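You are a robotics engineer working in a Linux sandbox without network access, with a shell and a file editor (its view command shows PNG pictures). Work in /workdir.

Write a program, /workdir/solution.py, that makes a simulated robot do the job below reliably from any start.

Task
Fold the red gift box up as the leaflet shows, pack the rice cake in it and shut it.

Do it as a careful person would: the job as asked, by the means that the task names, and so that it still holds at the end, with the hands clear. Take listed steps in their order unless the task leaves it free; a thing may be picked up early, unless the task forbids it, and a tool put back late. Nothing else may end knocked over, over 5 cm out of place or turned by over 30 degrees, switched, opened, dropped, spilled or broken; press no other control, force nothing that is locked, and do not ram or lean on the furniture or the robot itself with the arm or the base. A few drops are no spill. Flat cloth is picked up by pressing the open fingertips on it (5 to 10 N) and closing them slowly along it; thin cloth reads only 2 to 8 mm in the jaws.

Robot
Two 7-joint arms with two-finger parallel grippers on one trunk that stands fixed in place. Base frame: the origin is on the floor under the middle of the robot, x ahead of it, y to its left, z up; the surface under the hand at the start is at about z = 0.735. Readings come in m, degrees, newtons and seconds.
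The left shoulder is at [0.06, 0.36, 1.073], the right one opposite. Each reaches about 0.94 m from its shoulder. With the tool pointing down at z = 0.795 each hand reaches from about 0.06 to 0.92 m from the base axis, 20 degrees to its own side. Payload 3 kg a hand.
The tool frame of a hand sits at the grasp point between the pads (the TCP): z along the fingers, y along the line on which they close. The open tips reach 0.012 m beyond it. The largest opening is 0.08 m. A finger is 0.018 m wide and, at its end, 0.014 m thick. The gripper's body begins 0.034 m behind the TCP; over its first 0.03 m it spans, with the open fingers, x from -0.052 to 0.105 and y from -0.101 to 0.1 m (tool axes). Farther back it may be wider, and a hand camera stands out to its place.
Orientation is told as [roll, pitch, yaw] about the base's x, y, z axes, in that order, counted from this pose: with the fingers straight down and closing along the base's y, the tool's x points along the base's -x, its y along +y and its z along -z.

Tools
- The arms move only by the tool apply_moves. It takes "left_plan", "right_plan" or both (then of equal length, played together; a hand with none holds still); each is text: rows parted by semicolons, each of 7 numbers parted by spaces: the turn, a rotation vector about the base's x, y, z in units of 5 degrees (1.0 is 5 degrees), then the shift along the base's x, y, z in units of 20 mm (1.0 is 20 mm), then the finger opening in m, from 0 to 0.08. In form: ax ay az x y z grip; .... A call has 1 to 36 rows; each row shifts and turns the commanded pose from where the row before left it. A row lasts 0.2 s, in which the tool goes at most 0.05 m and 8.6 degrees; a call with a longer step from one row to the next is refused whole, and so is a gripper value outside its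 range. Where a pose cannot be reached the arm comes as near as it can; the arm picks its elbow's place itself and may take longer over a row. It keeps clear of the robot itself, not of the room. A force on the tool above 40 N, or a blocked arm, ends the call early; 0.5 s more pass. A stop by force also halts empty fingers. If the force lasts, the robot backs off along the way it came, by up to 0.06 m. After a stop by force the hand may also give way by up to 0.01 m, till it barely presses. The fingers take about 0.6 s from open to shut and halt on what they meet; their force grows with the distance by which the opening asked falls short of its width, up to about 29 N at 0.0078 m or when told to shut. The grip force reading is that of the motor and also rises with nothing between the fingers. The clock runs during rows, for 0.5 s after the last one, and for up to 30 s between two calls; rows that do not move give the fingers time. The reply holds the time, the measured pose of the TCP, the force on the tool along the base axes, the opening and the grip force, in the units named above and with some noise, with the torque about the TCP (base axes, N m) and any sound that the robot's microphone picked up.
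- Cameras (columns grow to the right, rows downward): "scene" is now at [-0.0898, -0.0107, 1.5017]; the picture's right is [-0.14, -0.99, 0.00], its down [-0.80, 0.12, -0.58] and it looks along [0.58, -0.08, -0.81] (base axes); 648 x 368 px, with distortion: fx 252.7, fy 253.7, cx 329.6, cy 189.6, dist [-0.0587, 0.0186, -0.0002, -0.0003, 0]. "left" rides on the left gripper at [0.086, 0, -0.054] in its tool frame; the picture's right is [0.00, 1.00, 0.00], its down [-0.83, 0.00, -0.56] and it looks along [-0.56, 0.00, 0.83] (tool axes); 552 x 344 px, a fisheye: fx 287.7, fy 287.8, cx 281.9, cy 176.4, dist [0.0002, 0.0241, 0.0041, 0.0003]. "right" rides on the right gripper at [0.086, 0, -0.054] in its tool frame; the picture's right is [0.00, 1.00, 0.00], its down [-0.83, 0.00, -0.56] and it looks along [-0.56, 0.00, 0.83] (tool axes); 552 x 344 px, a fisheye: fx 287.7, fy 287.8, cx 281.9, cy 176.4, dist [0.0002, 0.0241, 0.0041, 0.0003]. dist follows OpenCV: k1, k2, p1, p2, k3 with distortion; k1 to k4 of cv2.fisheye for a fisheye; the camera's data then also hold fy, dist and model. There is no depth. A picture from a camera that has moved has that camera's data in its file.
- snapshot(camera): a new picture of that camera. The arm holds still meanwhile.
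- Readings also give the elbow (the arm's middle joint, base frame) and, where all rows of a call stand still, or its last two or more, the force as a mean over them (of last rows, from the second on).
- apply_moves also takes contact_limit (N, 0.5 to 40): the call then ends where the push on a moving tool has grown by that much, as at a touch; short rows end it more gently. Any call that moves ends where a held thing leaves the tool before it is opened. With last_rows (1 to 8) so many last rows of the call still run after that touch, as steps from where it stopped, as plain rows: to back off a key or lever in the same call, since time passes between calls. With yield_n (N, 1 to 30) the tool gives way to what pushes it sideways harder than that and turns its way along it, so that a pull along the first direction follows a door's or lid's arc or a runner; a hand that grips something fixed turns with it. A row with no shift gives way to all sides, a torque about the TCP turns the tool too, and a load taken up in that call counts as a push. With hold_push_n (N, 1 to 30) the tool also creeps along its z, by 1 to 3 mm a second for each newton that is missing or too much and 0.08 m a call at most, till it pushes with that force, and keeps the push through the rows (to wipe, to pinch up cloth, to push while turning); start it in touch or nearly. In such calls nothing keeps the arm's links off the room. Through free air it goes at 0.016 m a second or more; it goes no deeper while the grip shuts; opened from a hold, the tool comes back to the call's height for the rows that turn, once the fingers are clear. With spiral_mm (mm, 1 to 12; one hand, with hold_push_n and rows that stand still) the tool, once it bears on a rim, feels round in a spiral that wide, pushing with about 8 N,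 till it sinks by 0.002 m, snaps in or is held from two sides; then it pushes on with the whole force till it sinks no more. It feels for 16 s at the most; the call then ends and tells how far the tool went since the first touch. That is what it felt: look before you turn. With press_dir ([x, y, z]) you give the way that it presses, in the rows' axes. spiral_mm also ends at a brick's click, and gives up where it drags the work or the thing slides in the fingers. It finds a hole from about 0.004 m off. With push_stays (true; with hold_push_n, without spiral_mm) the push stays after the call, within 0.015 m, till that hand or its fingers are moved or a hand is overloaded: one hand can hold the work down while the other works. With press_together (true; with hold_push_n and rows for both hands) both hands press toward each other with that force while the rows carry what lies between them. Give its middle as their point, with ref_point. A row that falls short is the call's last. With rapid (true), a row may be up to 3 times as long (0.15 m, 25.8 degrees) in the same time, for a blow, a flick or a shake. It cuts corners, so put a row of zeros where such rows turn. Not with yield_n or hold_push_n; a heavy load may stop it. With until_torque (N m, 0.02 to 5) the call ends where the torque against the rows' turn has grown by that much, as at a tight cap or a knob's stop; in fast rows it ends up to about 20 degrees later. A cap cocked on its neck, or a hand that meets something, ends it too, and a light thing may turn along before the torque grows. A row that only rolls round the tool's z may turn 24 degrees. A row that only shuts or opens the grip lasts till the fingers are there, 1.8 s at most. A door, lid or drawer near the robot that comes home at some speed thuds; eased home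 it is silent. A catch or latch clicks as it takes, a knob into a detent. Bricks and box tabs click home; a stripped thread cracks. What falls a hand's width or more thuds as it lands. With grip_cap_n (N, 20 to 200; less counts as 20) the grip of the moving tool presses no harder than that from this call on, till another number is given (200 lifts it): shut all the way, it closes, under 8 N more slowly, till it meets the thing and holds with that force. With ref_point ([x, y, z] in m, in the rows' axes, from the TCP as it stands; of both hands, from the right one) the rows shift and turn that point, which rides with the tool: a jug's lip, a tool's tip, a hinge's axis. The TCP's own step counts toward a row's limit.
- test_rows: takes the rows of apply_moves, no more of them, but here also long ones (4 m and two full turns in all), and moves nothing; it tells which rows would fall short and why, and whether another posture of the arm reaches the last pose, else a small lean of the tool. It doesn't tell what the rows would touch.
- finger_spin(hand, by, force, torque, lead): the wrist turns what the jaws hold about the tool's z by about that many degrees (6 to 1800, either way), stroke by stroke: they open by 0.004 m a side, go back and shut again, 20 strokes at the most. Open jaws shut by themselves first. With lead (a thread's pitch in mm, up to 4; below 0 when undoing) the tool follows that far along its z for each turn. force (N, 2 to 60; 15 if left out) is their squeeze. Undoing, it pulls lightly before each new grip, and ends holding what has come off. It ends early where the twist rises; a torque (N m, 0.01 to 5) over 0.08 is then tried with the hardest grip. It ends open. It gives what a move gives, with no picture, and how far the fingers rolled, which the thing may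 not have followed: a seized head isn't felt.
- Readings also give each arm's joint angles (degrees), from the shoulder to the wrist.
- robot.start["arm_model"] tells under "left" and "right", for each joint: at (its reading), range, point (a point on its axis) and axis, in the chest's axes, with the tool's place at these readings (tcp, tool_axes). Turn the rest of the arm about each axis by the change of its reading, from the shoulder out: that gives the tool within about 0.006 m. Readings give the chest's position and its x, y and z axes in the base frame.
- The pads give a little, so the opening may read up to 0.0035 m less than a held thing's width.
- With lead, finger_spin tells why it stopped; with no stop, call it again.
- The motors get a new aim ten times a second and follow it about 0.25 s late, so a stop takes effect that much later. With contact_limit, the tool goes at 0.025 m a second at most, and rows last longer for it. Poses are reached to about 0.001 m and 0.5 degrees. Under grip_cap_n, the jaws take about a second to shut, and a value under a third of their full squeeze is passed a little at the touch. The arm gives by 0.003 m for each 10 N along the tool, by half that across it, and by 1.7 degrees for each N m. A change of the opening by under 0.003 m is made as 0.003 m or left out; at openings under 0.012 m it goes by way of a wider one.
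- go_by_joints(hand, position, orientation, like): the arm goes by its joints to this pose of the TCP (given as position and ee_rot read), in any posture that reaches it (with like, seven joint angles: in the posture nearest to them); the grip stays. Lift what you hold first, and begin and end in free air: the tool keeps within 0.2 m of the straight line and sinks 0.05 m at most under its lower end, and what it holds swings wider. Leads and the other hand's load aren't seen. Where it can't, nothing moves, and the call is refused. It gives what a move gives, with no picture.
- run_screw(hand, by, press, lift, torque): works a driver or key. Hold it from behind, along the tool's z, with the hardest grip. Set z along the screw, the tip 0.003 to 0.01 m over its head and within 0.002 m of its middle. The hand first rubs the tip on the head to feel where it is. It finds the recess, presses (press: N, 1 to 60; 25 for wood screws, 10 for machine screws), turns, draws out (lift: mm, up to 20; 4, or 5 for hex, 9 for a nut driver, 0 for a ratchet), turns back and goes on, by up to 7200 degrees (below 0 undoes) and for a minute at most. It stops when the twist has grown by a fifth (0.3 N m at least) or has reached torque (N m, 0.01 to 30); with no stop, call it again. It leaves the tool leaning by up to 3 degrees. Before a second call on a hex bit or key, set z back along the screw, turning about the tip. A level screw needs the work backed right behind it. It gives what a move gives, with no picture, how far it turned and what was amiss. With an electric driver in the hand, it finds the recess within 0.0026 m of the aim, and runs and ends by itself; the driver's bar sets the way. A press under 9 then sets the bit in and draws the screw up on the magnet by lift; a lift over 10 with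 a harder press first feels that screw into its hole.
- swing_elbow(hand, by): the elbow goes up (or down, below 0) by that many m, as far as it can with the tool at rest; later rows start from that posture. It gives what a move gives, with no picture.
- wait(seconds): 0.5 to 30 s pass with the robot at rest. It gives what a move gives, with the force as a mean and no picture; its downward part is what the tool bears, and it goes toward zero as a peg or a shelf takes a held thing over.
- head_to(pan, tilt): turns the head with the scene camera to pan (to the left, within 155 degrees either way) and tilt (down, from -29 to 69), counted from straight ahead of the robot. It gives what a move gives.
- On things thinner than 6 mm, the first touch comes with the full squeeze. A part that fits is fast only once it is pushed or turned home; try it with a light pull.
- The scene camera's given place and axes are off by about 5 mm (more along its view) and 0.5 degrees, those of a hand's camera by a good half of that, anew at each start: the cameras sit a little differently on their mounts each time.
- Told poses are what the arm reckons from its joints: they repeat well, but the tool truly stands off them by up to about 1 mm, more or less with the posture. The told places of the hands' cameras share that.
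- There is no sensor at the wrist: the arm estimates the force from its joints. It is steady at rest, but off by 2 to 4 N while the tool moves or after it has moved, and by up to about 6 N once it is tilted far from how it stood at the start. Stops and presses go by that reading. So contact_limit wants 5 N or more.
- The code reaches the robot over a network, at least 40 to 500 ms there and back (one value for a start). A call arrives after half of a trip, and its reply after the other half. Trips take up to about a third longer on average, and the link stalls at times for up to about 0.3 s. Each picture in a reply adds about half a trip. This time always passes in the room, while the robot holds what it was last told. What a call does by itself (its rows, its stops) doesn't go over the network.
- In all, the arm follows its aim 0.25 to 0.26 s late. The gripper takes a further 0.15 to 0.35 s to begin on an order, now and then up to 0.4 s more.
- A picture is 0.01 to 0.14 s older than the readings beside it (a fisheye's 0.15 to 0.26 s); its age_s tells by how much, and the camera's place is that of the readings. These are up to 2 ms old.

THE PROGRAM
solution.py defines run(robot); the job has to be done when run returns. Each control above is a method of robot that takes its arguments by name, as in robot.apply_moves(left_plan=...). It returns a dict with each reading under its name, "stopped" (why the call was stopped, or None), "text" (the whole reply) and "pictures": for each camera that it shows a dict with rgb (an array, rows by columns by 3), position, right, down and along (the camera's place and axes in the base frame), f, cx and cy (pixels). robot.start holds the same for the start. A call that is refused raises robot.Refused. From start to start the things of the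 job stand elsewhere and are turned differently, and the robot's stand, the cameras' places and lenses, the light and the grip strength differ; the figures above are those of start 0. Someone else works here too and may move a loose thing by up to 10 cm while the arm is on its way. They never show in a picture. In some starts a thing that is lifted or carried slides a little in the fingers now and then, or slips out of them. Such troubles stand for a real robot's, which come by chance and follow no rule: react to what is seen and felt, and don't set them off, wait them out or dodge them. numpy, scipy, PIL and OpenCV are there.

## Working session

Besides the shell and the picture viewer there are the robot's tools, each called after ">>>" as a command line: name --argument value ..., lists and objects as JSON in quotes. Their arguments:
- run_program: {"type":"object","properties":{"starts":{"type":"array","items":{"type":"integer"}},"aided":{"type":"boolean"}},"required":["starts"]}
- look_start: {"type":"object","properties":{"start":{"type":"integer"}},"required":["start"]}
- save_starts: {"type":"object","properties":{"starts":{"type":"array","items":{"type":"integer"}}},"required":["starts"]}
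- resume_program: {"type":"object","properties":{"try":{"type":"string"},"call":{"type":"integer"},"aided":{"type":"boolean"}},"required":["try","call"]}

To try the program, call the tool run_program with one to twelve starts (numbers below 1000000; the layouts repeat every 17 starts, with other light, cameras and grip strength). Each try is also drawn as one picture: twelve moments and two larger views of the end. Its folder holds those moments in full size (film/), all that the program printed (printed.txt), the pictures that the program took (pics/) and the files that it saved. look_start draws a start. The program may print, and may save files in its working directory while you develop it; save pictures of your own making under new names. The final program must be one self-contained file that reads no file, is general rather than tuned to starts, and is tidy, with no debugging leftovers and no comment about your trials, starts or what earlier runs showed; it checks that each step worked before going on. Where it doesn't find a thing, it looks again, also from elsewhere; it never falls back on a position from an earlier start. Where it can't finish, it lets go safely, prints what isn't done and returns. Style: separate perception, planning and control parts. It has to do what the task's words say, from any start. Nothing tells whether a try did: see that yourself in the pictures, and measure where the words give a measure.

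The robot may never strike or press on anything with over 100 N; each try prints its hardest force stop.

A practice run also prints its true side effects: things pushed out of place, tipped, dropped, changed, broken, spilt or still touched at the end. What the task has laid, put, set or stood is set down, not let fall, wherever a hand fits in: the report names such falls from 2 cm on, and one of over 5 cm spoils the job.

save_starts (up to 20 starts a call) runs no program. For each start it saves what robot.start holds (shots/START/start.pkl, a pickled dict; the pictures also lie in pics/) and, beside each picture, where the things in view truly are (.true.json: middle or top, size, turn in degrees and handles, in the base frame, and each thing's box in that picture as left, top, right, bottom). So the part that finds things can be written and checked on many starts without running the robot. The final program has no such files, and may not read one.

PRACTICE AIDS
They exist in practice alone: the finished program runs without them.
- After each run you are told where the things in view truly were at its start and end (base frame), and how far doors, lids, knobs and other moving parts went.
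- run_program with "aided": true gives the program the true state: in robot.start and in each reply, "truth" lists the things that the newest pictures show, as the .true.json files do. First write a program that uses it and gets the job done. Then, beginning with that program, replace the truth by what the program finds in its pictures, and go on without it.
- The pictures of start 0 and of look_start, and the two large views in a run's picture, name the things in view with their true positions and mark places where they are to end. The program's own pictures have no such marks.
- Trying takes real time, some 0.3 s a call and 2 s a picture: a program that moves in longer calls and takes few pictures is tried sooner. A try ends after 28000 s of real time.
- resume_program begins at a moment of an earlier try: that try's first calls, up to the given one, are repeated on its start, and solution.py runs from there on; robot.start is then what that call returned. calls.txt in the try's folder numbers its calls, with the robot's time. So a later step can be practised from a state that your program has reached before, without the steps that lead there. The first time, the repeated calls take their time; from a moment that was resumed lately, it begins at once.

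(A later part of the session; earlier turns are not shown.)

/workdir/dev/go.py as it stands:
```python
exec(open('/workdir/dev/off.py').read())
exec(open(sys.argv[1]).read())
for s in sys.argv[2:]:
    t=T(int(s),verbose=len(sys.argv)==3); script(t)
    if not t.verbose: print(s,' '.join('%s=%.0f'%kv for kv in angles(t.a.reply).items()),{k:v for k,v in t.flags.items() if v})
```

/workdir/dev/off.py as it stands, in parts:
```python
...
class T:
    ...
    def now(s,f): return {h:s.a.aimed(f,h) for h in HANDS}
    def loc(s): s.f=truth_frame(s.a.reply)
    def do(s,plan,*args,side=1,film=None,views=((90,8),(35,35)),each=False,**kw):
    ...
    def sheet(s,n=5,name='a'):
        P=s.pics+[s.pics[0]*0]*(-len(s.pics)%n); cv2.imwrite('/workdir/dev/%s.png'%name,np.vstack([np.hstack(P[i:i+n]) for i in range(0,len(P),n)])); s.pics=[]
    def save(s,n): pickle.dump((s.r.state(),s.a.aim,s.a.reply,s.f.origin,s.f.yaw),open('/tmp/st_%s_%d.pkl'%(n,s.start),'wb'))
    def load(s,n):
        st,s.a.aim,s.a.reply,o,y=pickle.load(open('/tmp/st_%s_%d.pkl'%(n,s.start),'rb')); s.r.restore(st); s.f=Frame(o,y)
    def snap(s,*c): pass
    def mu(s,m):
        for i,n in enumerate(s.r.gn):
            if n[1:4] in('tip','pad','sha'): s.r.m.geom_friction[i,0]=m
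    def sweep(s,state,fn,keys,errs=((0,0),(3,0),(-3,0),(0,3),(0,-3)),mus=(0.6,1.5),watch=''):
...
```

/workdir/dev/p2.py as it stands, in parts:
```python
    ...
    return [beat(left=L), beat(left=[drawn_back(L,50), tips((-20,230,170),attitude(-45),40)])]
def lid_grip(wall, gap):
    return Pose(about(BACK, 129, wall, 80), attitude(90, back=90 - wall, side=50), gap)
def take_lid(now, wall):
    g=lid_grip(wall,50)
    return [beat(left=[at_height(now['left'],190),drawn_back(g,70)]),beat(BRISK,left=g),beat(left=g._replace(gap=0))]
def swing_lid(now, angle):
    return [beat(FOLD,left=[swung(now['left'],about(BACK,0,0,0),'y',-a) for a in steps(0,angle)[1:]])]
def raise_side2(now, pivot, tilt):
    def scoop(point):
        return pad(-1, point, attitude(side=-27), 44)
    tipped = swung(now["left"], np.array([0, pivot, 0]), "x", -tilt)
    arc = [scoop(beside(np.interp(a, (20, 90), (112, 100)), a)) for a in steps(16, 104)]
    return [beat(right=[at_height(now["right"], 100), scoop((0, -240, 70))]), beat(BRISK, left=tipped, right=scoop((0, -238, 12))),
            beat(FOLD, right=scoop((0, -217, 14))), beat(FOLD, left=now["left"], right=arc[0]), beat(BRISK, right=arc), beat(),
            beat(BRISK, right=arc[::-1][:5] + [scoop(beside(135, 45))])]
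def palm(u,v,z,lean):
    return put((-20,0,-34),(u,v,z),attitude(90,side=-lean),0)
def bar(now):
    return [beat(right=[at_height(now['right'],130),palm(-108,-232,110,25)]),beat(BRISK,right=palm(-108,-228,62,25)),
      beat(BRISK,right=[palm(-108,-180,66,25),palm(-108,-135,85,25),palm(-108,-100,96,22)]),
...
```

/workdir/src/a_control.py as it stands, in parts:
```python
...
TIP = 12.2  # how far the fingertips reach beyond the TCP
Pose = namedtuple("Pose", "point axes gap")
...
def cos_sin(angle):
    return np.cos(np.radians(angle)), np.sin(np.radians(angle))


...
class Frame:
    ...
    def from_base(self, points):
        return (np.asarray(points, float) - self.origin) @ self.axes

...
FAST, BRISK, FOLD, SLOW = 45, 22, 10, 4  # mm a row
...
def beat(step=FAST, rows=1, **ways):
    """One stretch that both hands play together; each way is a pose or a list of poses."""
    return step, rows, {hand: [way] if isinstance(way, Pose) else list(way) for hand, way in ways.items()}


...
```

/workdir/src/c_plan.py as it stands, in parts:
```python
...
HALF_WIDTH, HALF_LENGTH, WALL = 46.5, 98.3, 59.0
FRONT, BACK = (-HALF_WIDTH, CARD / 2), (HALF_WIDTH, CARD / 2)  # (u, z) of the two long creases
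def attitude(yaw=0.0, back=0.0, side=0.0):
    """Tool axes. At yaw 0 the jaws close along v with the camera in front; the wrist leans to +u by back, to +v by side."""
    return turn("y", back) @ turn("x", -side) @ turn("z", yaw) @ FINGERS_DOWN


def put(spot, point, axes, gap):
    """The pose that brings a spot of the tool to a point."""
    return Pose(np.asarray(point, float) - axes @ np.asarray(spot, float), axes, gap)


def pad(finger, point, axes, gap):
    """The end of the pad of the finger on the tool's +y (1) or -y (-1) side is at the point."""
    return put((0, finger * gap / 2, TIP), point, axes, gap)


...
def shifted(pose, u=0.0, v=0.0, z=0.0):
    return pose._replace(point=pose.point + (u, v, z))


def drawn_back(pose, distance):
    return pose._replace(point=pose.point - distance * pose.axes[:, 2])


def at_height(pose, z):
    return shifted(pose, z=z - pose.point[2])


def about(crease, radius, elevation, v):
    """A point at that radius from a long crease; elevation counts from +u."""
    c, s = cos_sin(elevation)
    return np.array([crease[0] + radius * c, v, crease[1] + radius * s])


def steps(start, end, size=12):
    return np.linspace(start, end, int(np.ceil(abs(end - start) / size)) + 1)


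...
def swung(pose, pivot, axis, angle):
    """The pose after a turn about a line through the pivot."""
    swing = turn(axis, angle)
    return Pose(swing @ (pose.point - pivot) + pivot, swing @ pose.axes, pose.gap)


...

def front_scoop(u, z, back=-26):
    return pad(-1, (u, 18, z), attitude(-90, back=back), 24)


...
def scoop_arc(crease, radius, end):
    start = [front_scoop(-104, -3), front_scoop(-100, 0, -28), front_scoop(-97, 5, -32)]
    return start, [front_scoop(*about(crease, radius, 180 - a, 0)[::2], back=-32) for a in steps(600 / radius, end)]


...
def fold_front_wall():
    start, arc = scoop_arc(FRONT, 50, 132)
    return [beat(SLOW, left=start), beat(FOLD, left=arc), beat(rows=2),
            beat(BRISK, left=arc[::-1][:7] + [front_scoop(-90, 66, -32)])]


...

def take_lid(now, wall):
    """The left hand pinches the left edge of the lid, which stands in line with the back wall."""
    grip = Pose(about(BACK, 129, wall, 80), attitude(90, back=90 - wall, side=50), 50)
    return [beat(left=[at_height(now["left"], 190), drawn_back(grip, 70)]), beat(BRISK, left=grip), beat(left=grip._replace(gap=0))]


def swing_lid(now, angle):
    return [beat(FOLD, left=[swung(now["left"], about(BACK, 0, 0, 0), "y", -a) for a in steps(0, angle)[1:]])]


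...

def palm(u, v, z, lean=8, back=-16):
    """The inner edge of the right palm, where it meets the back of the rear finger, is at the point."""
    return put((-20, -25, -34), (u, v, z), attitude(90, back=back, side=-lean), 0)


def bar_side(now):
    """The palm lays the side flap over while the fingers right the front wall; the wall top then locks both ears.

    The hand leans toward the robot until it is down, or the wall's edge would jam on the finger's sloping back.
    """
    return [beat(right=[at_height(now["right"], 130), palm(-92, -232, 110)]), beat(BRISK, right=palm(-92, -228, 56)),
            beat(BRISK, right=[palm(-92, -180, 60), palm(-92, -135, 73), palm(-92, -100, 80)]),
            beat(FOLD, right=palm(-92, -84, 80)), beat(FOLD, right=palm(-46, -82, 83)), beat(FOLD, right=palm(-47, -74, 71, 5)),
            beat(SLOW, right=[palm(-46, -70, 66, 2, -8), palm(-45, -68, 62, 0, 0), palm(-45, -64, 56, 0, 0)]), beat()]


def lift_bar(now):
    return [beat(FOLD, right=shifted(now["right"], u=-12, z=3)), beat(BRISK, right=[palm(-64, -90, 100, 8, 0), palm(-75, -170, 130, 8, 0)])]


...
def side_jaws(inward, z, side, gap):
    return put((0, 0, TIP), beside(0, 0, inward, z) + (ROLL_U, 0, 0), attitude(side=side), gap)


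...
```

```bash
cd /workdir && python3 - <<'E'
s=open('src/c_plan.py').read()
a=s.index('    return [beat(right=[at_height(now["right"], 130), palm(-92'); b=s.index('            beat(SLOW, right=[palm(-46, -70')
s=s[:a]+'''    rise = [palm(-88, v, z, 14, 0) for v, z in ((-230, 58), (-204, 58), (-184, 76), (-160, 88), (-125, 88))]
    return [beat(right=[at_height(now["right"], 130), at_height(rise[0], 80)]), beat(BRISK, right=rise), beat(BRISK, right=palm(-92, -100, 80)),
            beat(FOLD, right=palm(-92, -84, 80)), beat(FOLD, right=palm(-46, -82, 83)), beat(FOLD, right=palm(-47, -74, 71, 5)),
'''+s[b:]
open('src/c_plan.py','w').write(s)
E
cat > dev/o1.py <<'E'
exec(open('/workdir/dev/off.py').read())
t=T(1,arms=False)
def f():
    t.do(bar_side,side=-1); t.loc(); t.do(let_go_lid,side=-1); t.do(roll_side); t.do(latch_side)
if sys.argv[1]=='0.7':
    t.load('swung'); t.mu(2); t.do(bar_side,side=-1,each=True)
t.sweep('swung',f,'F B lt ri',mus=[float(sys.argv[1])],watch='^F/L|^L(body|black)')
E
python3 dev/o1.py 1.5 > /tmp/b.txt & python3 dev/o1.py 0.7 | cut -c1-300; wait; cat /tmp/b.txt
```

```text
bar_side.0 t=90 d[-0.  0.] y0.0 t1 | F=60 B=80 Lid=7 lfe=60 lbe=72 lw=-3 lo=39 rfe=68 rbe=69 ro=33 rt=3 | Lid/Rtip+=30 Lid/Rtip-=30 Rtip+/rw=2 Rtip-/rw=2 lbe/lo=1 rbe/ro=2
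bar_side.1 t=92 d[-0. -0.] y0.1 t1 | F=59 B=80 Lid=7 lfe=77 lbe=84 lw=-3 lo=70 lt=7 li=5 rfe=68 rbe=70 ro=34 rt=3 | Lbody/li=2 Lid/Rtip+=30 Lid/Rtip-=30 Rtip+/rw=2 Rtip-/rw=2 lbe/lo=1 lfe/lo=1 rbe/ro=1
bar_side.2 t=94 d[-2. -1.] y1.0 t1 | F=58 B=80 Lid=7 lfe=85 lbe=87 lw=-3 lo=83 lt=8 li=5 rfe=68 rbe=70 ro=35 rt=3 | Lbody/li=2 Lid/Rtip+=30 Lid/Rtip-=31 Rtip+/rw=6 Rtip-/rw=2 lbe/lo=1 lfe/lo=1 rbe/ro=1
bar_side.3 t=95 d[-2. -2.] y1.0 t1 | F=58 B=80 Lid=7 lfe=89 lbe=89 lw=-3 lo=90 lt=11 li=7 rfe=68 rbe=70 ro=35 rt=3 | Lbody/li=2 Lid/Rtip+=29 Lid/Rtip-=31 Rtip+/rw=6 Rtip-/rw=2 lbe/lo=1 lfe/lo=1 rbe/ro=1
bar_side.4 t=97 d[ 5. -2.] y0.1 t0 | F=84 B=84 Lid=4 lfe=90 lbe=90 lw=-3 lo=90 lt=12 li=9 rfe=70 rbe=70 ro=26 rt=3 | F/Lshank+=10 F/Ltip+=6 Lbody/li=4 Lid/Rtip+=31 Lid/Rtip-=30 Rtip+/rw=7 Rtip-/rw=5 lbe/lo=1 lfe/lo=2 rbe/ro=4 rfe/ro=2
bar_side.5 t=98 d[ 6. -3.] y0.3 t0 | F=84 B=85 Lid=3 lfe=90 lbe=90 lw=-3 lo=91 lt=22 li=11 rfe=71 rbe=71 ro=26 rt=3 | F/Lshank+=14 F/Ltip+=4 Lbody/li=5 Lid/Rtip+=31 Lid/Rtip-=29 Rtip+/rw=5 Rtip-/rw=2 lbe/lo=2 lfe/lo=2 rbe/ro=3 rfe/ro=2
bar_side.6 t=99 d[ 6. -3.] y0.2 t0 | F=83 B=85 Lid=3 lfe=90 lbe=90 lw=-3 lo=91 lt=46 li=9 rfe=70 rbe=72 ro=27 rt=3 | F/Lshank+=20 Lbody/li=7 Lid/Rtip+=31 Lid/Rtip-=29 Rtip+/rw=6 Rtip-/rw=4 lbe/lo=2 lfe/lo=2 rbe/ro=3 rfe/ro=1 TROUBLE stopped in row 4: force on the tool passed its limit (left hand)
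bar_side.7 t=100 d[ 5. -3.] y0.2 t0 | F=83 B=85 Lid=3 lfe=90 lbe=90 lw=-3 lo=91 lt=46 li=9 rfe=70 rbe=73 ro=28 rt=3 | F/Lshank+=1 Lbody/li=5 Lid/Rtip+=30 Lid/Rtip-=28 Rtip+/rw=5 Rtip-/rw=4 lbe/lo=1 lfe/lo=2 rbe/ro=3
  mu 0.7 83,78,87,91 d[ 9. -2.] t0 Lbody/lt=11 | 84,78,87,90 d[11. -2.] t0 Lbody/lt=11 | 81,78,87,91 d[ 8. -2.] t0 Lbody/lt=12 | 60,74,11,1 d[-143.  -40.] t41 F/Lshank+=23 STOP | 83,78,87,91 d[10. -2.] t0 Lbody/lt=12
  mu 1.5 84,78,87,91 d[ 8. -3.] t0 F/Lshank+=13 | 85,78,87,91 d[10. -3.] t0 F/Lshank+=13 | 82,78,87,91 d[ 7. -3.] t0 F/Lshank+=13 | 60,92,39,1 d[-78. -67.] t34 F/Lshank+=28 STOP STOP STOP | 84,78,87,91 d[ 8. -4.] t0 F/Lshank+=15
```

```bash
cd /workdir && python3 - <<'E'
s=open('src/c_plan.py').read()
s=s.replace("lean=8, back=-16","lean=10, back=-23")
a=s.index('    rise = [palm(-88'); b=s.index('def lift_bar')
s=s[:a]+'''    rise = [palm(-88, v, z, 14, 0) for v, z in ((-230, 58), (-204, 58), (-184, 76), (-160, 88), (-125, 88))]
    return [beat(right=[at_height(now["right"], 130), at_height(rise[0], 80)]), beat(BRISK, right=rise), beat(BRISK, right=palm(-98, -100, 86)),
            beat(FOLD, right=palm(-98, -77, 86)), beat(FOLD, right=palm(-50, -75, 89)), beat(FOLD, right=palm(-49, -72, 69, 5)),
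            beat(SLOW, right=[palm(-46, -70, 65, 2, -10), palm(-45, -68, 62, 0, 0), palm(-45, -64, 56, 0, 0)]), beat()]


'''+s[b:]
open('src/c_plan.py','w').write(s)
E
python3 dev/o1.py 2 > /tmp/b.txt & python3 dev/o1.py 0.7 | tail -7| cut -c1-300; wait; cat /tmp/b.txt
```

```text
bar_side.2 t=94 d[-1. -0.] y0.7 t1 | F=58 B=80 Lid=7 lfe=84 lbe=87 lw=-3 lo=82 lt=9 li=6 rfe=68 rbe=70 ro=35 rt=3 | Lbody/li=2 Lid/Rtip+=30 Lid/Rtip-=30 Rtip+/rw=5 Rtip-/rw=2 lbe/lo=1 lfe/lo=1 rbe/ro=1
bar_side.3 t=95 d[-1. -1.] y0.7 t1 | F=59 B=80 Lid=7 lfe=89 lbe=89 lw=-3 lo=90 lt=12 li=9 rfe=68 rbe=70 ro=35 rt=3 | Lbody/li=2 Lid/Rtip+=29 Lid/Rtip-=30 Rtip+/rw=5 Rtip-/rw=2 lbe/lo=1 lfe/lo=1 rbe/ro=1
bar_side.4 t=97 d[ 8. -1.] y-0.8 t0 | F=83 B=85 Lid=4 lfe=90 lbe=90 lw=-3 lo=91 lt=16 li=12 rfe=68 rbe=71 ro=26 rt=3 | F/Lshank+=2 F/Ltip+=4 Lbody/li=4 Lid/Rtip+=32 Lid/Rtip-=30 Rtip+/rw=6 Rtip-/rw=6 lbe/lo=2 lfe/lo=2 rbe/ro=4
bar_side.5 t=98 d[ 8. -1.] y-0.8 t0 | F=83 B=85 Lid=3 lfe=90 lbe=90 lw=-3 lo=90 lt=37 li=12 rfe=68 rbe=72 ro=26 rt=3 | F/Lshank+=9 F/Ltip+=5 Lbody/li=5 Lid/Rtip+=32 Lid/Rtip-=28 Rtip+/rw=2 Rtip-/rw=5 lbe/lo=2 lfe/lo=2 rbe/ro=4 rfe/ro=0
bar_side.6 t=100 d[ 9. -1.] y-0.6 t0 | F=82 B=86 lfe=90 lbe=90 lw=-3 lo=91 lt=84 li=5 rfe=68 rbe=74 ro=26 rt=3 | F/Lshank+=6 Lbody/li=8 Lbody/lt=9 Lid/Rtip+=32 Lid/Rtip-=28 Rtip+/rw=2 Rtip-/rw=3 lbe/lo=2 lfe/lo=2 lfe/lt=1 rbe/ro=4
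bar_side.7 t=101 d[ 9. -1.] y-0.6 t0 | F=82 B=86 lfe=90 lbe=90 lw=-3 lo=91 lt=85 li=4 rfe=68 rbe=74 ro=27 rt=3 | F/Lshank+=3 Lbody/li=9 Lbody/lt=9 Lid/Rtip+=32 Lid/Rtip-=28 Rtip+/rw=2 Rtip-/rw=2 lbe/lo=2 lfe/lo=2 lfe/lt=2 rbe/ro=3
  mu 0.7 79,78,86,91 d[12. -1.] t0 Lbody/lt=12 | 81,78,86,91 d[13. -1.] t0 Lbody/lt=12 | 78,77,86,91 d[11. -1.] t0 Lbody/lt=11 | 80,78,87,91 d[11. -1.] t0 Lbody/lt=12 | 80,78,86,91 d[12. -1.] t0 Lbody/lt=12
  mu 2.0 81,78,86,91 d[11. -2.] t0 Lbody/lt=12 | 83,78,86,91 d[12. -2.] t0 Lbody/lt=12 | 79,78,86,91 d[10. -2.] t0 F/Lshank+=13 | 81,78,87,91 d[11. -2.] t0 Lbody/lt=12 | 82,78,86,91 d[11. -2.] t0 Lbody/lt=12
```

```bash
cd /workdir
python3 - <<'E'
s=open('src/c_plan.py').read()
s=s.replace("palm(-50, -75, 89)), beat(FOLD, right=palm(-49, -72, 69, 5))","palm(-48, -75, 89)), beat(FOLD, right=palm(-47, -72, 69, 5))").replace("palm(-46, -70, 65, 2, -10), palm(-45, -68, 62, 0, 0), palm(-45, -64, 56, 0, 0)","palm(-44, -70, 65, 2, -10), palm(-43, -68, 62, 0, 0), palm(-43, -64, 56, 0, 0)")
s=s.replace('''def front_scoop(u, z, back=-26):
    return pad(-1, (u, 18, z), attitude(-90, back=back), 24)''','''def front_scoop(u, z, back=-26, side=0):
    return pad(-1, (u, 18, z), attitude(-90, back, side), 24)''')
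s=s.replace('''    return start, [front_scoop(*about(crease, radius, 180 - a, 0)[::2], back=-32) for a in steps(600 / radius, end)]''','''    arc = [front_scoop(*about(crease, radius, 180 - a, 0)[::2], -32, np.interp(a, (25, 90), (0, 18))) for a in steps(600 / radius, end)]
    return start, arc''')
s=s.replace("[front_scoop(-90, 66, -32)])]","[front_scoop(-90, 66, -32, 10)])]")
a=s.index('def take_lid'); b=s.index('def swing_lid')
s=s[:a]+'''def lid_grip(wall, gap):
    """The left jaws astride the left edge of the lid, which stands in line with the back wall."""
    return Pose(about(BACK, 129, wall, 80), attitude(90, back=90 - wall, side=50), gap)


def take_lid(now, wall):
    grip = lid_grip(wall, 50)
    return [beat(left=[at_height(now["left"], 190), drawn_back(grip, 70)]), beat(BRISK, left=grip), beat(left=grip._replace(gap=0))]


def set_gap(now, hand, gap):
    return [beat(**{hand: now[hand]._replace(gap=gap)})]


def retake_lid(wall):
    return [beat(FOLD, left=lid_grip(wall, 30)), beat(left=lid_grip(wall, 0))]


'''+s[b:]
s+='''

LID, TUCK = 89.8, 52.0


def on_lid(wall, lid, along, depth, v):
    """A point along the lid from its hinge and at a depth in front of its inner face; lid counts from +u."""
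    c, s = cos_sin(lid)
    return about(BACK, WALL, wall, v) + (along * c - depth * s, 0, along * s + depth * c)


def fold_wing(wall, lid, come_in):
    """The rear finger, reaching in from the side, sweeps the right wing round."""
    def pusher(depth, v):
        return put((-7, -30, TIP), on_lid(wall, lid, 54, depth, v), attitude(90, back=90 - lid, side=-52), 60)
    start = pusher(-25, -124)
    arc = [pusher(*spot) for spot in ((-3, -124), (18, -118), (32, -105), (40, -90), (42, -71))]
    way_in = [beat(right=drawn_back(start, 50))] if come_in else []
    return way_in + [beat(BRISK, right=start), beat(FOLD, right=arc), beat(), beat(BRISK, right=[arc[3], pusher(36, -125)]),
                     beat(right=drawn_back(pusher(36, -125), 50))]


def fold_tuck(wall, lid):
    """The rear finger of the left hand, coming from above, sweeps the tuck flap forward and down."""
    def pusher(fold):
        c, s = cos_sin(fold)
        radius = np.interp(fold, (0, 90, 120), (34, 42, 44))
        return pad(1, on_lid(wall, lid, LID + radius * c, radius * s, -10), attitude(-90, side=10), 50)
    start = pusher(-30)
    arc = [pusher(fold) for fold in steps(0, 115, 15)]
    return [beat(left=[shifted(start, v=150, z=50), shifted(start, z=50)]), beat(BRISK, left=start), beat(FOLD, left=arc), beat(),
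            beat(BRISK, left=arc[::-1][:5]), beat(left=shifted(arc[4], u=10, z=50))]


def hold_side(now):
    """The right jaws clamp the double wall."""
    return [beat(right=[shifted(side_jaws(3.4, 190, 0, 36), u=-40), side_jaws(3.4, 70, 0, 36)]), beat(BRISK, right=side_jaws(3.4, 22, 0, 36)),
            beat(right=side_jaws(3.4, 22, 0, 0))]
'''
open('src/c_plan.py','w').write(s)
E
cat > dev/r5.py <<'E'
def lid_back(now,wall,angle):
    return [beat(FOLD,left=[swung(now['left'],about(BACK,59,wall,0),'y',a) for a in steps(0,angle)[1:]])]
def body(t):
    t.do(slide_forward,40); t.loc(); t.snap('left','right')
    t.do(ease_back_crease); t.do(fold_front_wall); t.loc(); t.snap('left','right'); t.do(fold_back_wall); t.loc(); t.snap('right')
    t.do(take_front_wall,62,70); t.loc()
    t.do(carry,np.clip(430-t.f0.origin[0],-10,40)-t.f0.from_base(t.f.origin)[0],0,0); t.loc(); t.snap('left','right'); t.save('walls')
    t.do(fold_ear,1,60); t.do(fold_ear,-1,62); t.do(raise_side,224,4); t.loc(); t.snap('right')
    t.do(take_lid,58,side=-1); t.do(let_go_front); t.loc(); t.snap('left','right'); t.save('lid')
    t.do(fold_ear,-1,62,side=-1); t.do(fold_ear,1,59,side=-1)
    t.do(set_gap,'left',30,side=-1); t.loc(); t.snap('left','right'); t.do(retake_lid,58,side=-1)
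    t.do(raise_side,98,6.5,side=-1)
    t.do(swing_lid,30,side=-1); t.loc(); t.snap(); t.save('swung')
    t.do(bar_side,side=-1,each=[5,6]); t.loc(); t.snap('left','right')
    t.do(let_go_lid,side=-1)
    t.do(roll_side,each=[3]); t.do(latch_side); t.do(leave_side); t.snap('right')
    t.do(take_lid,80,side=-1); t.do(lift_bar,side=-1); t.loc(); t.snap('left','right'); t.save('half')
    t.do(roll_side,side=-1,each=[3]); t.do(latch_side,side=-1); t.do(leave_side,side=-1); t.loc(); t.snap(); t.save('body')
def flaps(t,**k):
    t.do(fold_wing,80,81,True,side=-1,**k); t.do(fold_tuck,80,81,**k); t.loc(); t.snap('left','right')
    t.do(hold_side,side=-1,**k); t.save('held')
def script(t):
    body(t); flaps(t)
    t.do(lid_back,80,25,side=-1); t.do(lid_back,80,25,side=-1); t.do(set_gap,'left',76,side=-1); t.snap('scene')
E
python3 dev/go.py dev/r5.py 1 | sed -e 's/Lid\/Rtip[+-]=[0-9]* //g' -e 's/[lr][fb]e\/[lr][oti]=[0-9]*//g' -e 's/  */ /g' | cut -c1-250;  cat > dev/o1.py <<'E'
exec(open('/workdir/dev/off.py').read()); exec(open('/workdir/dev/r5.py').read())
t=T(1,verbose=False); t.load('body'); V=((0,25),(90,5))
flaps(t,film=4,views=V); t.do(set_gap,'left',60,side=-1); t.verbose=True; t.do(fold_wing,80,81,False,film=3,views=V); t.sheet(5)
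E
python3 dev/o1.py
```

```text
slide_forward t=6 d[-40. -0.] y0.1 t0 | | Ltip-/board=6 Ltip-/lw=2 Rtip+/board=6 Rtip+/rw=3
ease_back_crease t=17 d[3. 1.] y-0.7 t0 | B=18 | B/Rtip+=11 F/Ltip+=2 F/Ltip-=10 Rtip+/floor=13 Rtip-/rbe=9 Rtip-/ro=11
fold_front_wall t=23 d[6. 1.] y-1.8 t0 | F=64 B=18 | !arms=1 F/Ltip-=9 Rtip+/floor=13 Rtip-/ro=14
fold_back_wall t=34 d[-10. -1.] y-2.8 t0 | F=61 B=61 | Ltip+/li=12 Ltip-/li=10 Rshank+/T=3 Rshank-/T=4 Rtip+/T=3 Rtip+/floor=13 Rtip-/ro=12 floor/lbe=2 floor/rbe=1 
take_front_wall t=38 d[ 0. -0.] y-0.0 t0 | F=62 B=61 | F/Ltip+=32 F/Ltip-=32 Ltip+/li=2 Ltip-/li=2
carry t=39 d[49. -0.] y-0.0 t0 | F=62 B=60 | F/Ltip+=32 F/Ltip-=32
fold_ear t=45 d[0. 1.] y0.3 t0 | F=62 B=62 rbe=64 | !arms=-42 F/Ltip+=33 F/Ltip-=33 Rbody/rw=2 Rtip-/rbe=5
fold_ear t=51 d[-0. 1.] y0.1 t0 | F=62 B=62 rfe=70 rbe=62 | !arms=-70 F/Ltip+=33 F/Ltip-=32 Rtip-/rfe=4
raise_side t=58 d[-0. 1.] y-0.0 t0 | F=62 B=61 rfe=70 rbe=65 ro=44 | !arms=15 F/Ltip+=32 F/Ltip-=33 Rtip-/ri=4 
take_lid t=63 d[ 0. -0.] y0.0 t0 | F=62 B=58 rfe=67 rbe=62 ro=43 | F/Ltip+=32 F/Ltip-=32 Rtip+/rw=6 Rtip-/rw=6
let_go_front t=66 d[ 0. -0.] y0.0 t1 | F=61 B=59 rfe=67 rbe=62 ro=42 | F/Ltip+=32 F/Ltip-=32 Rtip+/rw=6 Rtip-/rw=6
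fold_ear t=72 d[-2. -2.] y0.6 t2 | F=63 B=59 lfe=63 rfe=67 rbe=62 ro=42 | Ltip+/lfe=4 Rtip+/rw=9 Rtip-/rw=6
fold_ear t=79 d[-3. -2.] y0.7 t3 | F=61 B=59 lfe=61 lbe=69 rfe=67 rbe=62 ro=42 | Lbody/lw=2 Ltip+/lbe=5 Rtip+/rw=7 Rtip-/rw=5
set_gap t=80 d[-2. -2.] y0.9 t0 | F=61 B=60 lfe=61 lbe=69 rfe=67 rbe=62 ro=42 | Rtip+/rw=7 Rtip-/rw=5
retake_lid t=81 d[ 0. -0.] y0.0 t2 | F=61 B=60 lfe=61 lbe=68 rfe=67 rbe=62 ro=42 | Rtip+/rw=6 Rtip-/rw=6
raise_side t=88 d[-1. -1.] y0.4 t1 | F=60 B=59 lfe=64 lbe=70 lo=44 rfe=67 rbe=62 ro=42 | Ltip+/li=3 Ltip-/li=1 Rtip+/rw=8 Rtip-/rw=6 
swing_lid t=90 d[-7. -0.] y0.0 t1 | F=61 B=80 Lid=7 lfe=62 lbe=73 lo=40 rfe=67 rbe=71 ro=36 | Rtip+/rw=6 Rtip-/rw=6 
bar_side.0 t=94 d[-0. 0.] y0.0 t1 | F=61 B=81 Lid=6 lfe=61 lbe=74 lo=40 rfe=67 rbe=72 ro=37 | Rtip+/rw=2 Rtip-/rw=2 
bar_side.1 t=96 d[-0. -0.] y0.1 t1 | F=60 B=81 Lid=6 lfe=78 lbe=84 lo=70 lt=7 li=4 rfe=67 rbe=72 ro=37 | Lbody/li=2 Rtip+/rw=2 Rtip-/rw=2 
bar_side.2 t=97 d[-1. -0.] y0.7 t1 | F=60 B=81 Lid=6 lfe=85 lbe=87 lo=82 lt=8 li=5 rfe=67 rbe=73 ro=38 | Lbody/li=2 Rtip+/rw=5 Rtip-/rw=2 
bar_side.3 t=99 d[-1. -1.] y0.7 t1 | F=60 B=81 Lid=6 lfe=90 lbe=90 lo=90 lt=12 li=8 rfe=67 rbe=73 ro=38 | Lbody/li=2 Rtip+/rw=5 Rtip-/rw=2 
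bar_side.4 t=101 d[11. -1.] y-1.3 t0 | F=79 B=87 lfe=90 lbe=90 lo=91 lt=17 li=11 rfe=68 rbe=79 ro=32 | F/Lshank+=5 F/Ltip+=4 Lbody/li=4 Rtip+/rw=6 Rtip-/rw=6 
bar_side.5 t=102 d[11. -1.] y-1.3 t0 | F=81 B=88 lfe=90 lbe=90 lo=90 lt=42 li=12 rfe=70 rbe=80 ro=32 | F/Lshank+=4 F/Ltip+=4 Lbody/li=5 Rtip+/rw=2 Rtip-/rw=6 
bar_side.6 t=104 d[12. -1.] y-1.1 t0 | F=80 B=88 lfe=90 lbe=90 lo=91 lt=85 li=4 rfe=70 rbe=81 ro=34 | !q6l=1 !reachl=22 F/Lshank+=4 Lbody/li=8 Lbody/lt=10 Rtip+/rw=2 Rtip-/rw=6 
bar_side.7 t=105 d[12. -1.] y-1.1 t0 | F=80 B=89 lfe=90 lbe=90 lo=91 lt=85 li=4 rfe=70 rbe=81 ro=34 | !q6l=1 !reachl=15 F/Lshank+=2 Lbody/li=8 Lbody/lt=8 Rtip+/rw=2 Rtip-/rw=3 
let_go_lid t=106 d[ 0. -0.] y0.1 t0 | F=80 B=82 lfe=90 lbe=90 lo=90 lt=85 li=4 rfe=71 rbe=72 ro=34 | !q6l=1 !reachl=13 F/Lshank+=2 Lbody/li=9 Lbody/lt=8 Rtip+/rw=2 Rtip-/rw=3 
roll_side.0 t=110 d[ 1. -0.] y0.1 t0 | F=80 B=80 lfe=89 lbe=89 lo=90 lt=86 li=5 rfe=72 rbe=71 ro=36 | !q6l=1 !reachl=12 F/Lshank+=2 Lbody/li=9 Lbody/lt=11 
roll_side.1 t=112 d[ 1. -0.] y0.1 t0 | F=80 B=78 lfe=89 lbe=89 lo=90 lt=86 li=5 rfe=87 rbe=87 ro=83 rt=8 ri=5 | !q6l=1 !reachl=10 F/Lshank+=2 Lbody/li=10 Lbody/lt=11 Rshank+/ri=5 Rtip+/ri=1 
roll_side.2 t=115 d[2. 0.] y0.4 t0 | F=80 B=78 lfe=89 lbe=89 lo=89 lt=86 li=5 rfe=90 rbe=90 ro=91 rt=81 ri=13 | !arms=-35 !q6l=1 !reachl=10 F/Lshank+=1 Lbody/li=10 Lbody/lt=12 Rtip+/ri=4 
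roll_side.3 t=116 d[2. 0.] y0.4 t0 | F=80 B=78 lfe=89 lbe=89 lo=89 lt=86 li=5 rfe=89 rbe=88 ro=88 rt=87 ri=18 | !arms=-46 !q6l=1 !reachl=10 F/Lshank+=1 Lbody/li=10 Lbody/lt=11 Rtip+/ri=4 
roll_side.4 t=118 d[2. 0.] y0.4 t0 | F=80 B=78 lfe=89 lbe=89 lo=89 lt=86 li=5 rfe=89 rbe=88 ro=88 rt=87 ri=54 | !arms=-89 !q6l=1 !reachl=10 F/Lshank+=1 Lbody/li=10 Lbody/lt=12 Rtip+/ri=5 
latch_side t=120 d[ 2. -0.] y0.2 t0 | F=80 B=78 lfe=89 lbe=89 lo=88 lt=87 li=6 rfe=89 rbe=89 ro=90 rt=90 ri=91 | !arms=-99 !q6l=1 !reachl=10 F/Lshank+=1 Lbody/li=10 Lbody/lt=13 Rbody/rt=8 Rtip+/ri=5 Rtip-/ro=5 
leave_side t=122 d[ 2. -0.] y0.2 t0 | F=80 B=78 lfe=89 lbe=89 lo=88 lt=87 li=6 rfe=89 rbe=89 ro=89 rt=89 ri=90 | !arms=-96 !q6l=1 !reachl=10 F/Lshank+=1 Lbody/li=10 Lbody/lt=12 
take_lid t=127 d[ 1. -1.] y-0.6 t0 | F=80 B=78 lfe=88 lbe=88 lo=87 lt=87 li=6 rfe=89 rbe=89 ro=89 rt=89 ri=90 | !q6l=1 !reachl=10 F/Lshank+=4 Lbody/li=10 Lbody/lt=12 Rtip+/rw=2 Rtip-/rw=5 
lift_bar t=129 d[-1. -0.] y0.0 t0 | F=79 B=79 lfe=76 lbe=76 lo=48 lt=47 rfe=89 rbe=89 ro=89 rt=89 ri=90 | !q6l=1 !q7l=1 !reachl=8 F/Lshank+=1 Lbody/li=9 Lbody/lt=12 Rtip+/rw=6 Rtip-/rw=6 
roll_side.0 t=133 d[-0. 0.] y-0.0 t0 | F=79 B=79 lfe=76 lbe=76 lo=48 lt=46 rfe=89 rbe=89 ro=89 rt=89 ri=90 | !q5l=1 !q6l=1 !reachl=18 Rtip+/rw=6 Rtip-/rw=6 
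roll_side.1 t=135 d[-0. -0.] y0.1 t0 | F=78 B=79 lfe=80 lbe=81 lo=61 lt=52 li=3 rfe=89 rbe=89 ro=89 rt=89 ri=90 | !q6l=1 !reachl=12 Ltip-/li=0 Rtip+/rw=6 Rtip-/rw=6 
roll_side.2 t=137 d[-0. -0.] y0.1 t0 | F=78 B=79 lfe=87 lbe=87 lo=82 lt=86 li=15 rfe=89 rbe=89 ro=89 rt=89 ri=90 | !q6l=1 !reachl=12 Ltip-/li=3 Rtip+/rw=6 Rtip-/rw=5 
roll_side.3 t=139 d[-0. 0.] y-0.1 t0 | F=77 B=79 lfe=87 lbe=87 lo=82 lt=80 li=31 rfe=89 rbe=89 ro=89 rt=89 ri=90 | !q6l=1 !reachl=9 Ltip-/li=6 Rtip+/rw=6 Rtip-/rw=6 
roll_side.4 t=140 d[-0. 0.] y-0.0 t0 | F=77 B=79 lfe=88 lbe=88 lo=88 lt=85 li=57 rfe=89 rbe=89 ro=89 rt=89 ri=90 | !q6l=1 !reachl=59 Ltip-/li=5 Rtip+/rw=6 Rtip-/rw=6 
latch_side t=143 d[ 0. -0.] y-0.0 t0 | F=77 B=79 lfe=89 lbe=89 lo=90 lt=90 li=91 rfe=89 rbe=89 ro=89 rt=89 ri=90 | !q5l=1 !reachl=56 Lbody/lt=10 Ltip+/lo=6 Ltip-/li=8 Rtip+/rw=6 Rtip-/rw=6 
leave_side t=145 d[1. 0.] y-0.0 t0 | F=77 B=79 lfe=89 lbe=89 lo=89 lt=89 li=90 rfe=89 rbe=89 ro=89 rt=89 ri=90 | !q5l=1 !reachl=106 Rtip+/rw=6 Rtip-/rw=6 
fold_wing t=152 d[-0. -1.] y0.2 t0 | F=78 B=79 lfe=89 lbe=89 lw=57 lo=89 lt=89 li=90 rfe=89 rbe=89 ro=89 rt=89 ri=90 | !q2l=1 !q5l=1 !q6l=1 !reachl=213 Ltip+/lw=6 Rtip+/rw=10 Rtip-/rw=6 
fold_tuck t=158 d[-1. -1.] y0.3 t0 | F=78 B=80 T=49 lfe=89 lbe=89 lw=55 lo=89 lt=89 li=90 rfe=89 rbe=89 ro=89 rt=89 ri=90 | !Lblack/Rcam=2 !arms=12 !q6l=1 !reachl=347 Ltip+/T=34 Rshank-/T=25 Rtip+/rw=10 Rtip-/rw=5 
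hold_side t=162 d[ 2. -1.] y-0.3 t0 | F=78 B=80 T=47 lfe=89 lbe=89 lw=45 lo=89 lt=90 li=91 rfe=89 rbe=89 ro=89 rt=89 ri=90 | !q5l=1 !q6l=1 !reachl=227 Lblack/lw=26 Ltip+/lo=34 Ltip-/li=34 Rtip+/rw=6 Rtip-/rw=6 
lid_back t=164 d[ 1. -0.] y-0.3 t1 | F=78 B=79 Lid=-22 T=47 lfe=89 lbe=89 lw=53 lo=89 lt=90 li=91 rfe=89 rbe=89 ro=89 rt=89 ri=90 | !q5l=1 !reachl=51 Lblack/lw=1 Ltip+/lo=34 Ltip-/li=33 Rtip+/rw=3 Rtip-/rw=2 
lid_back t=166 d[1. 0.] y-0.3 t1 | F=79 B=79 Lid=-47 T=47 lfe=89 lbe=89 lw=54 lo=89 lt=90 li=91 rfe=89 rbe=89 ro=89 rt=89 ri=90 | !q5l=1 !reachl=51 Ltip+/lo=35 Ltip-/li=34 Rtip+/rw=3 Rtip-/rw=2 
set_gap t=167 d[ 3. -1.] y0.2 t1 | F=79 B=79 Lid=-21 T=47 lfe=89 lbe=89 lw=54 lo=89 lt=90 li=91 rfe=89 rbe=89 ro=89 rt=89 ri=90 | !q5l=1 !reachl=51 Ltip+/lo=34 Ltip-/li=34 Rshank-/T=1 Rtip+/rw=3 Rtip-/rw=2 
fold_wing t=169 d[-9. -2.] y-5.9 t1 | F=79 B=79 Lid=-34 T=47 lfe=89 lbe=89 lw=54 lo=89 lt=90 li=91 rfe=89 rbe=89 rw=-3 ro=89 rt=89 ri=90 | !q5l=1 !q7r=1 !reachl=51 !reachr=510 Lblack/lw=1 Lid/Rtip-=2 Ltip+/lo=42 Ltip-/li=36 Rshank-/T=5 Rtip+/rw=5 Rtip-/T=4 Rtip-/rw=42 lbe/li=9 lbe/lo=3 lbe/lt=15 lfe/li=8 lfe/lo=3 lfe/lt=11 rbe/ri=3 rbe/ro=2 rbe/rt=12 rfe/ro=1 rfe/rt=9 TROUBLE stopped in row 24: force on the tool passed its limit (right hand)
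```

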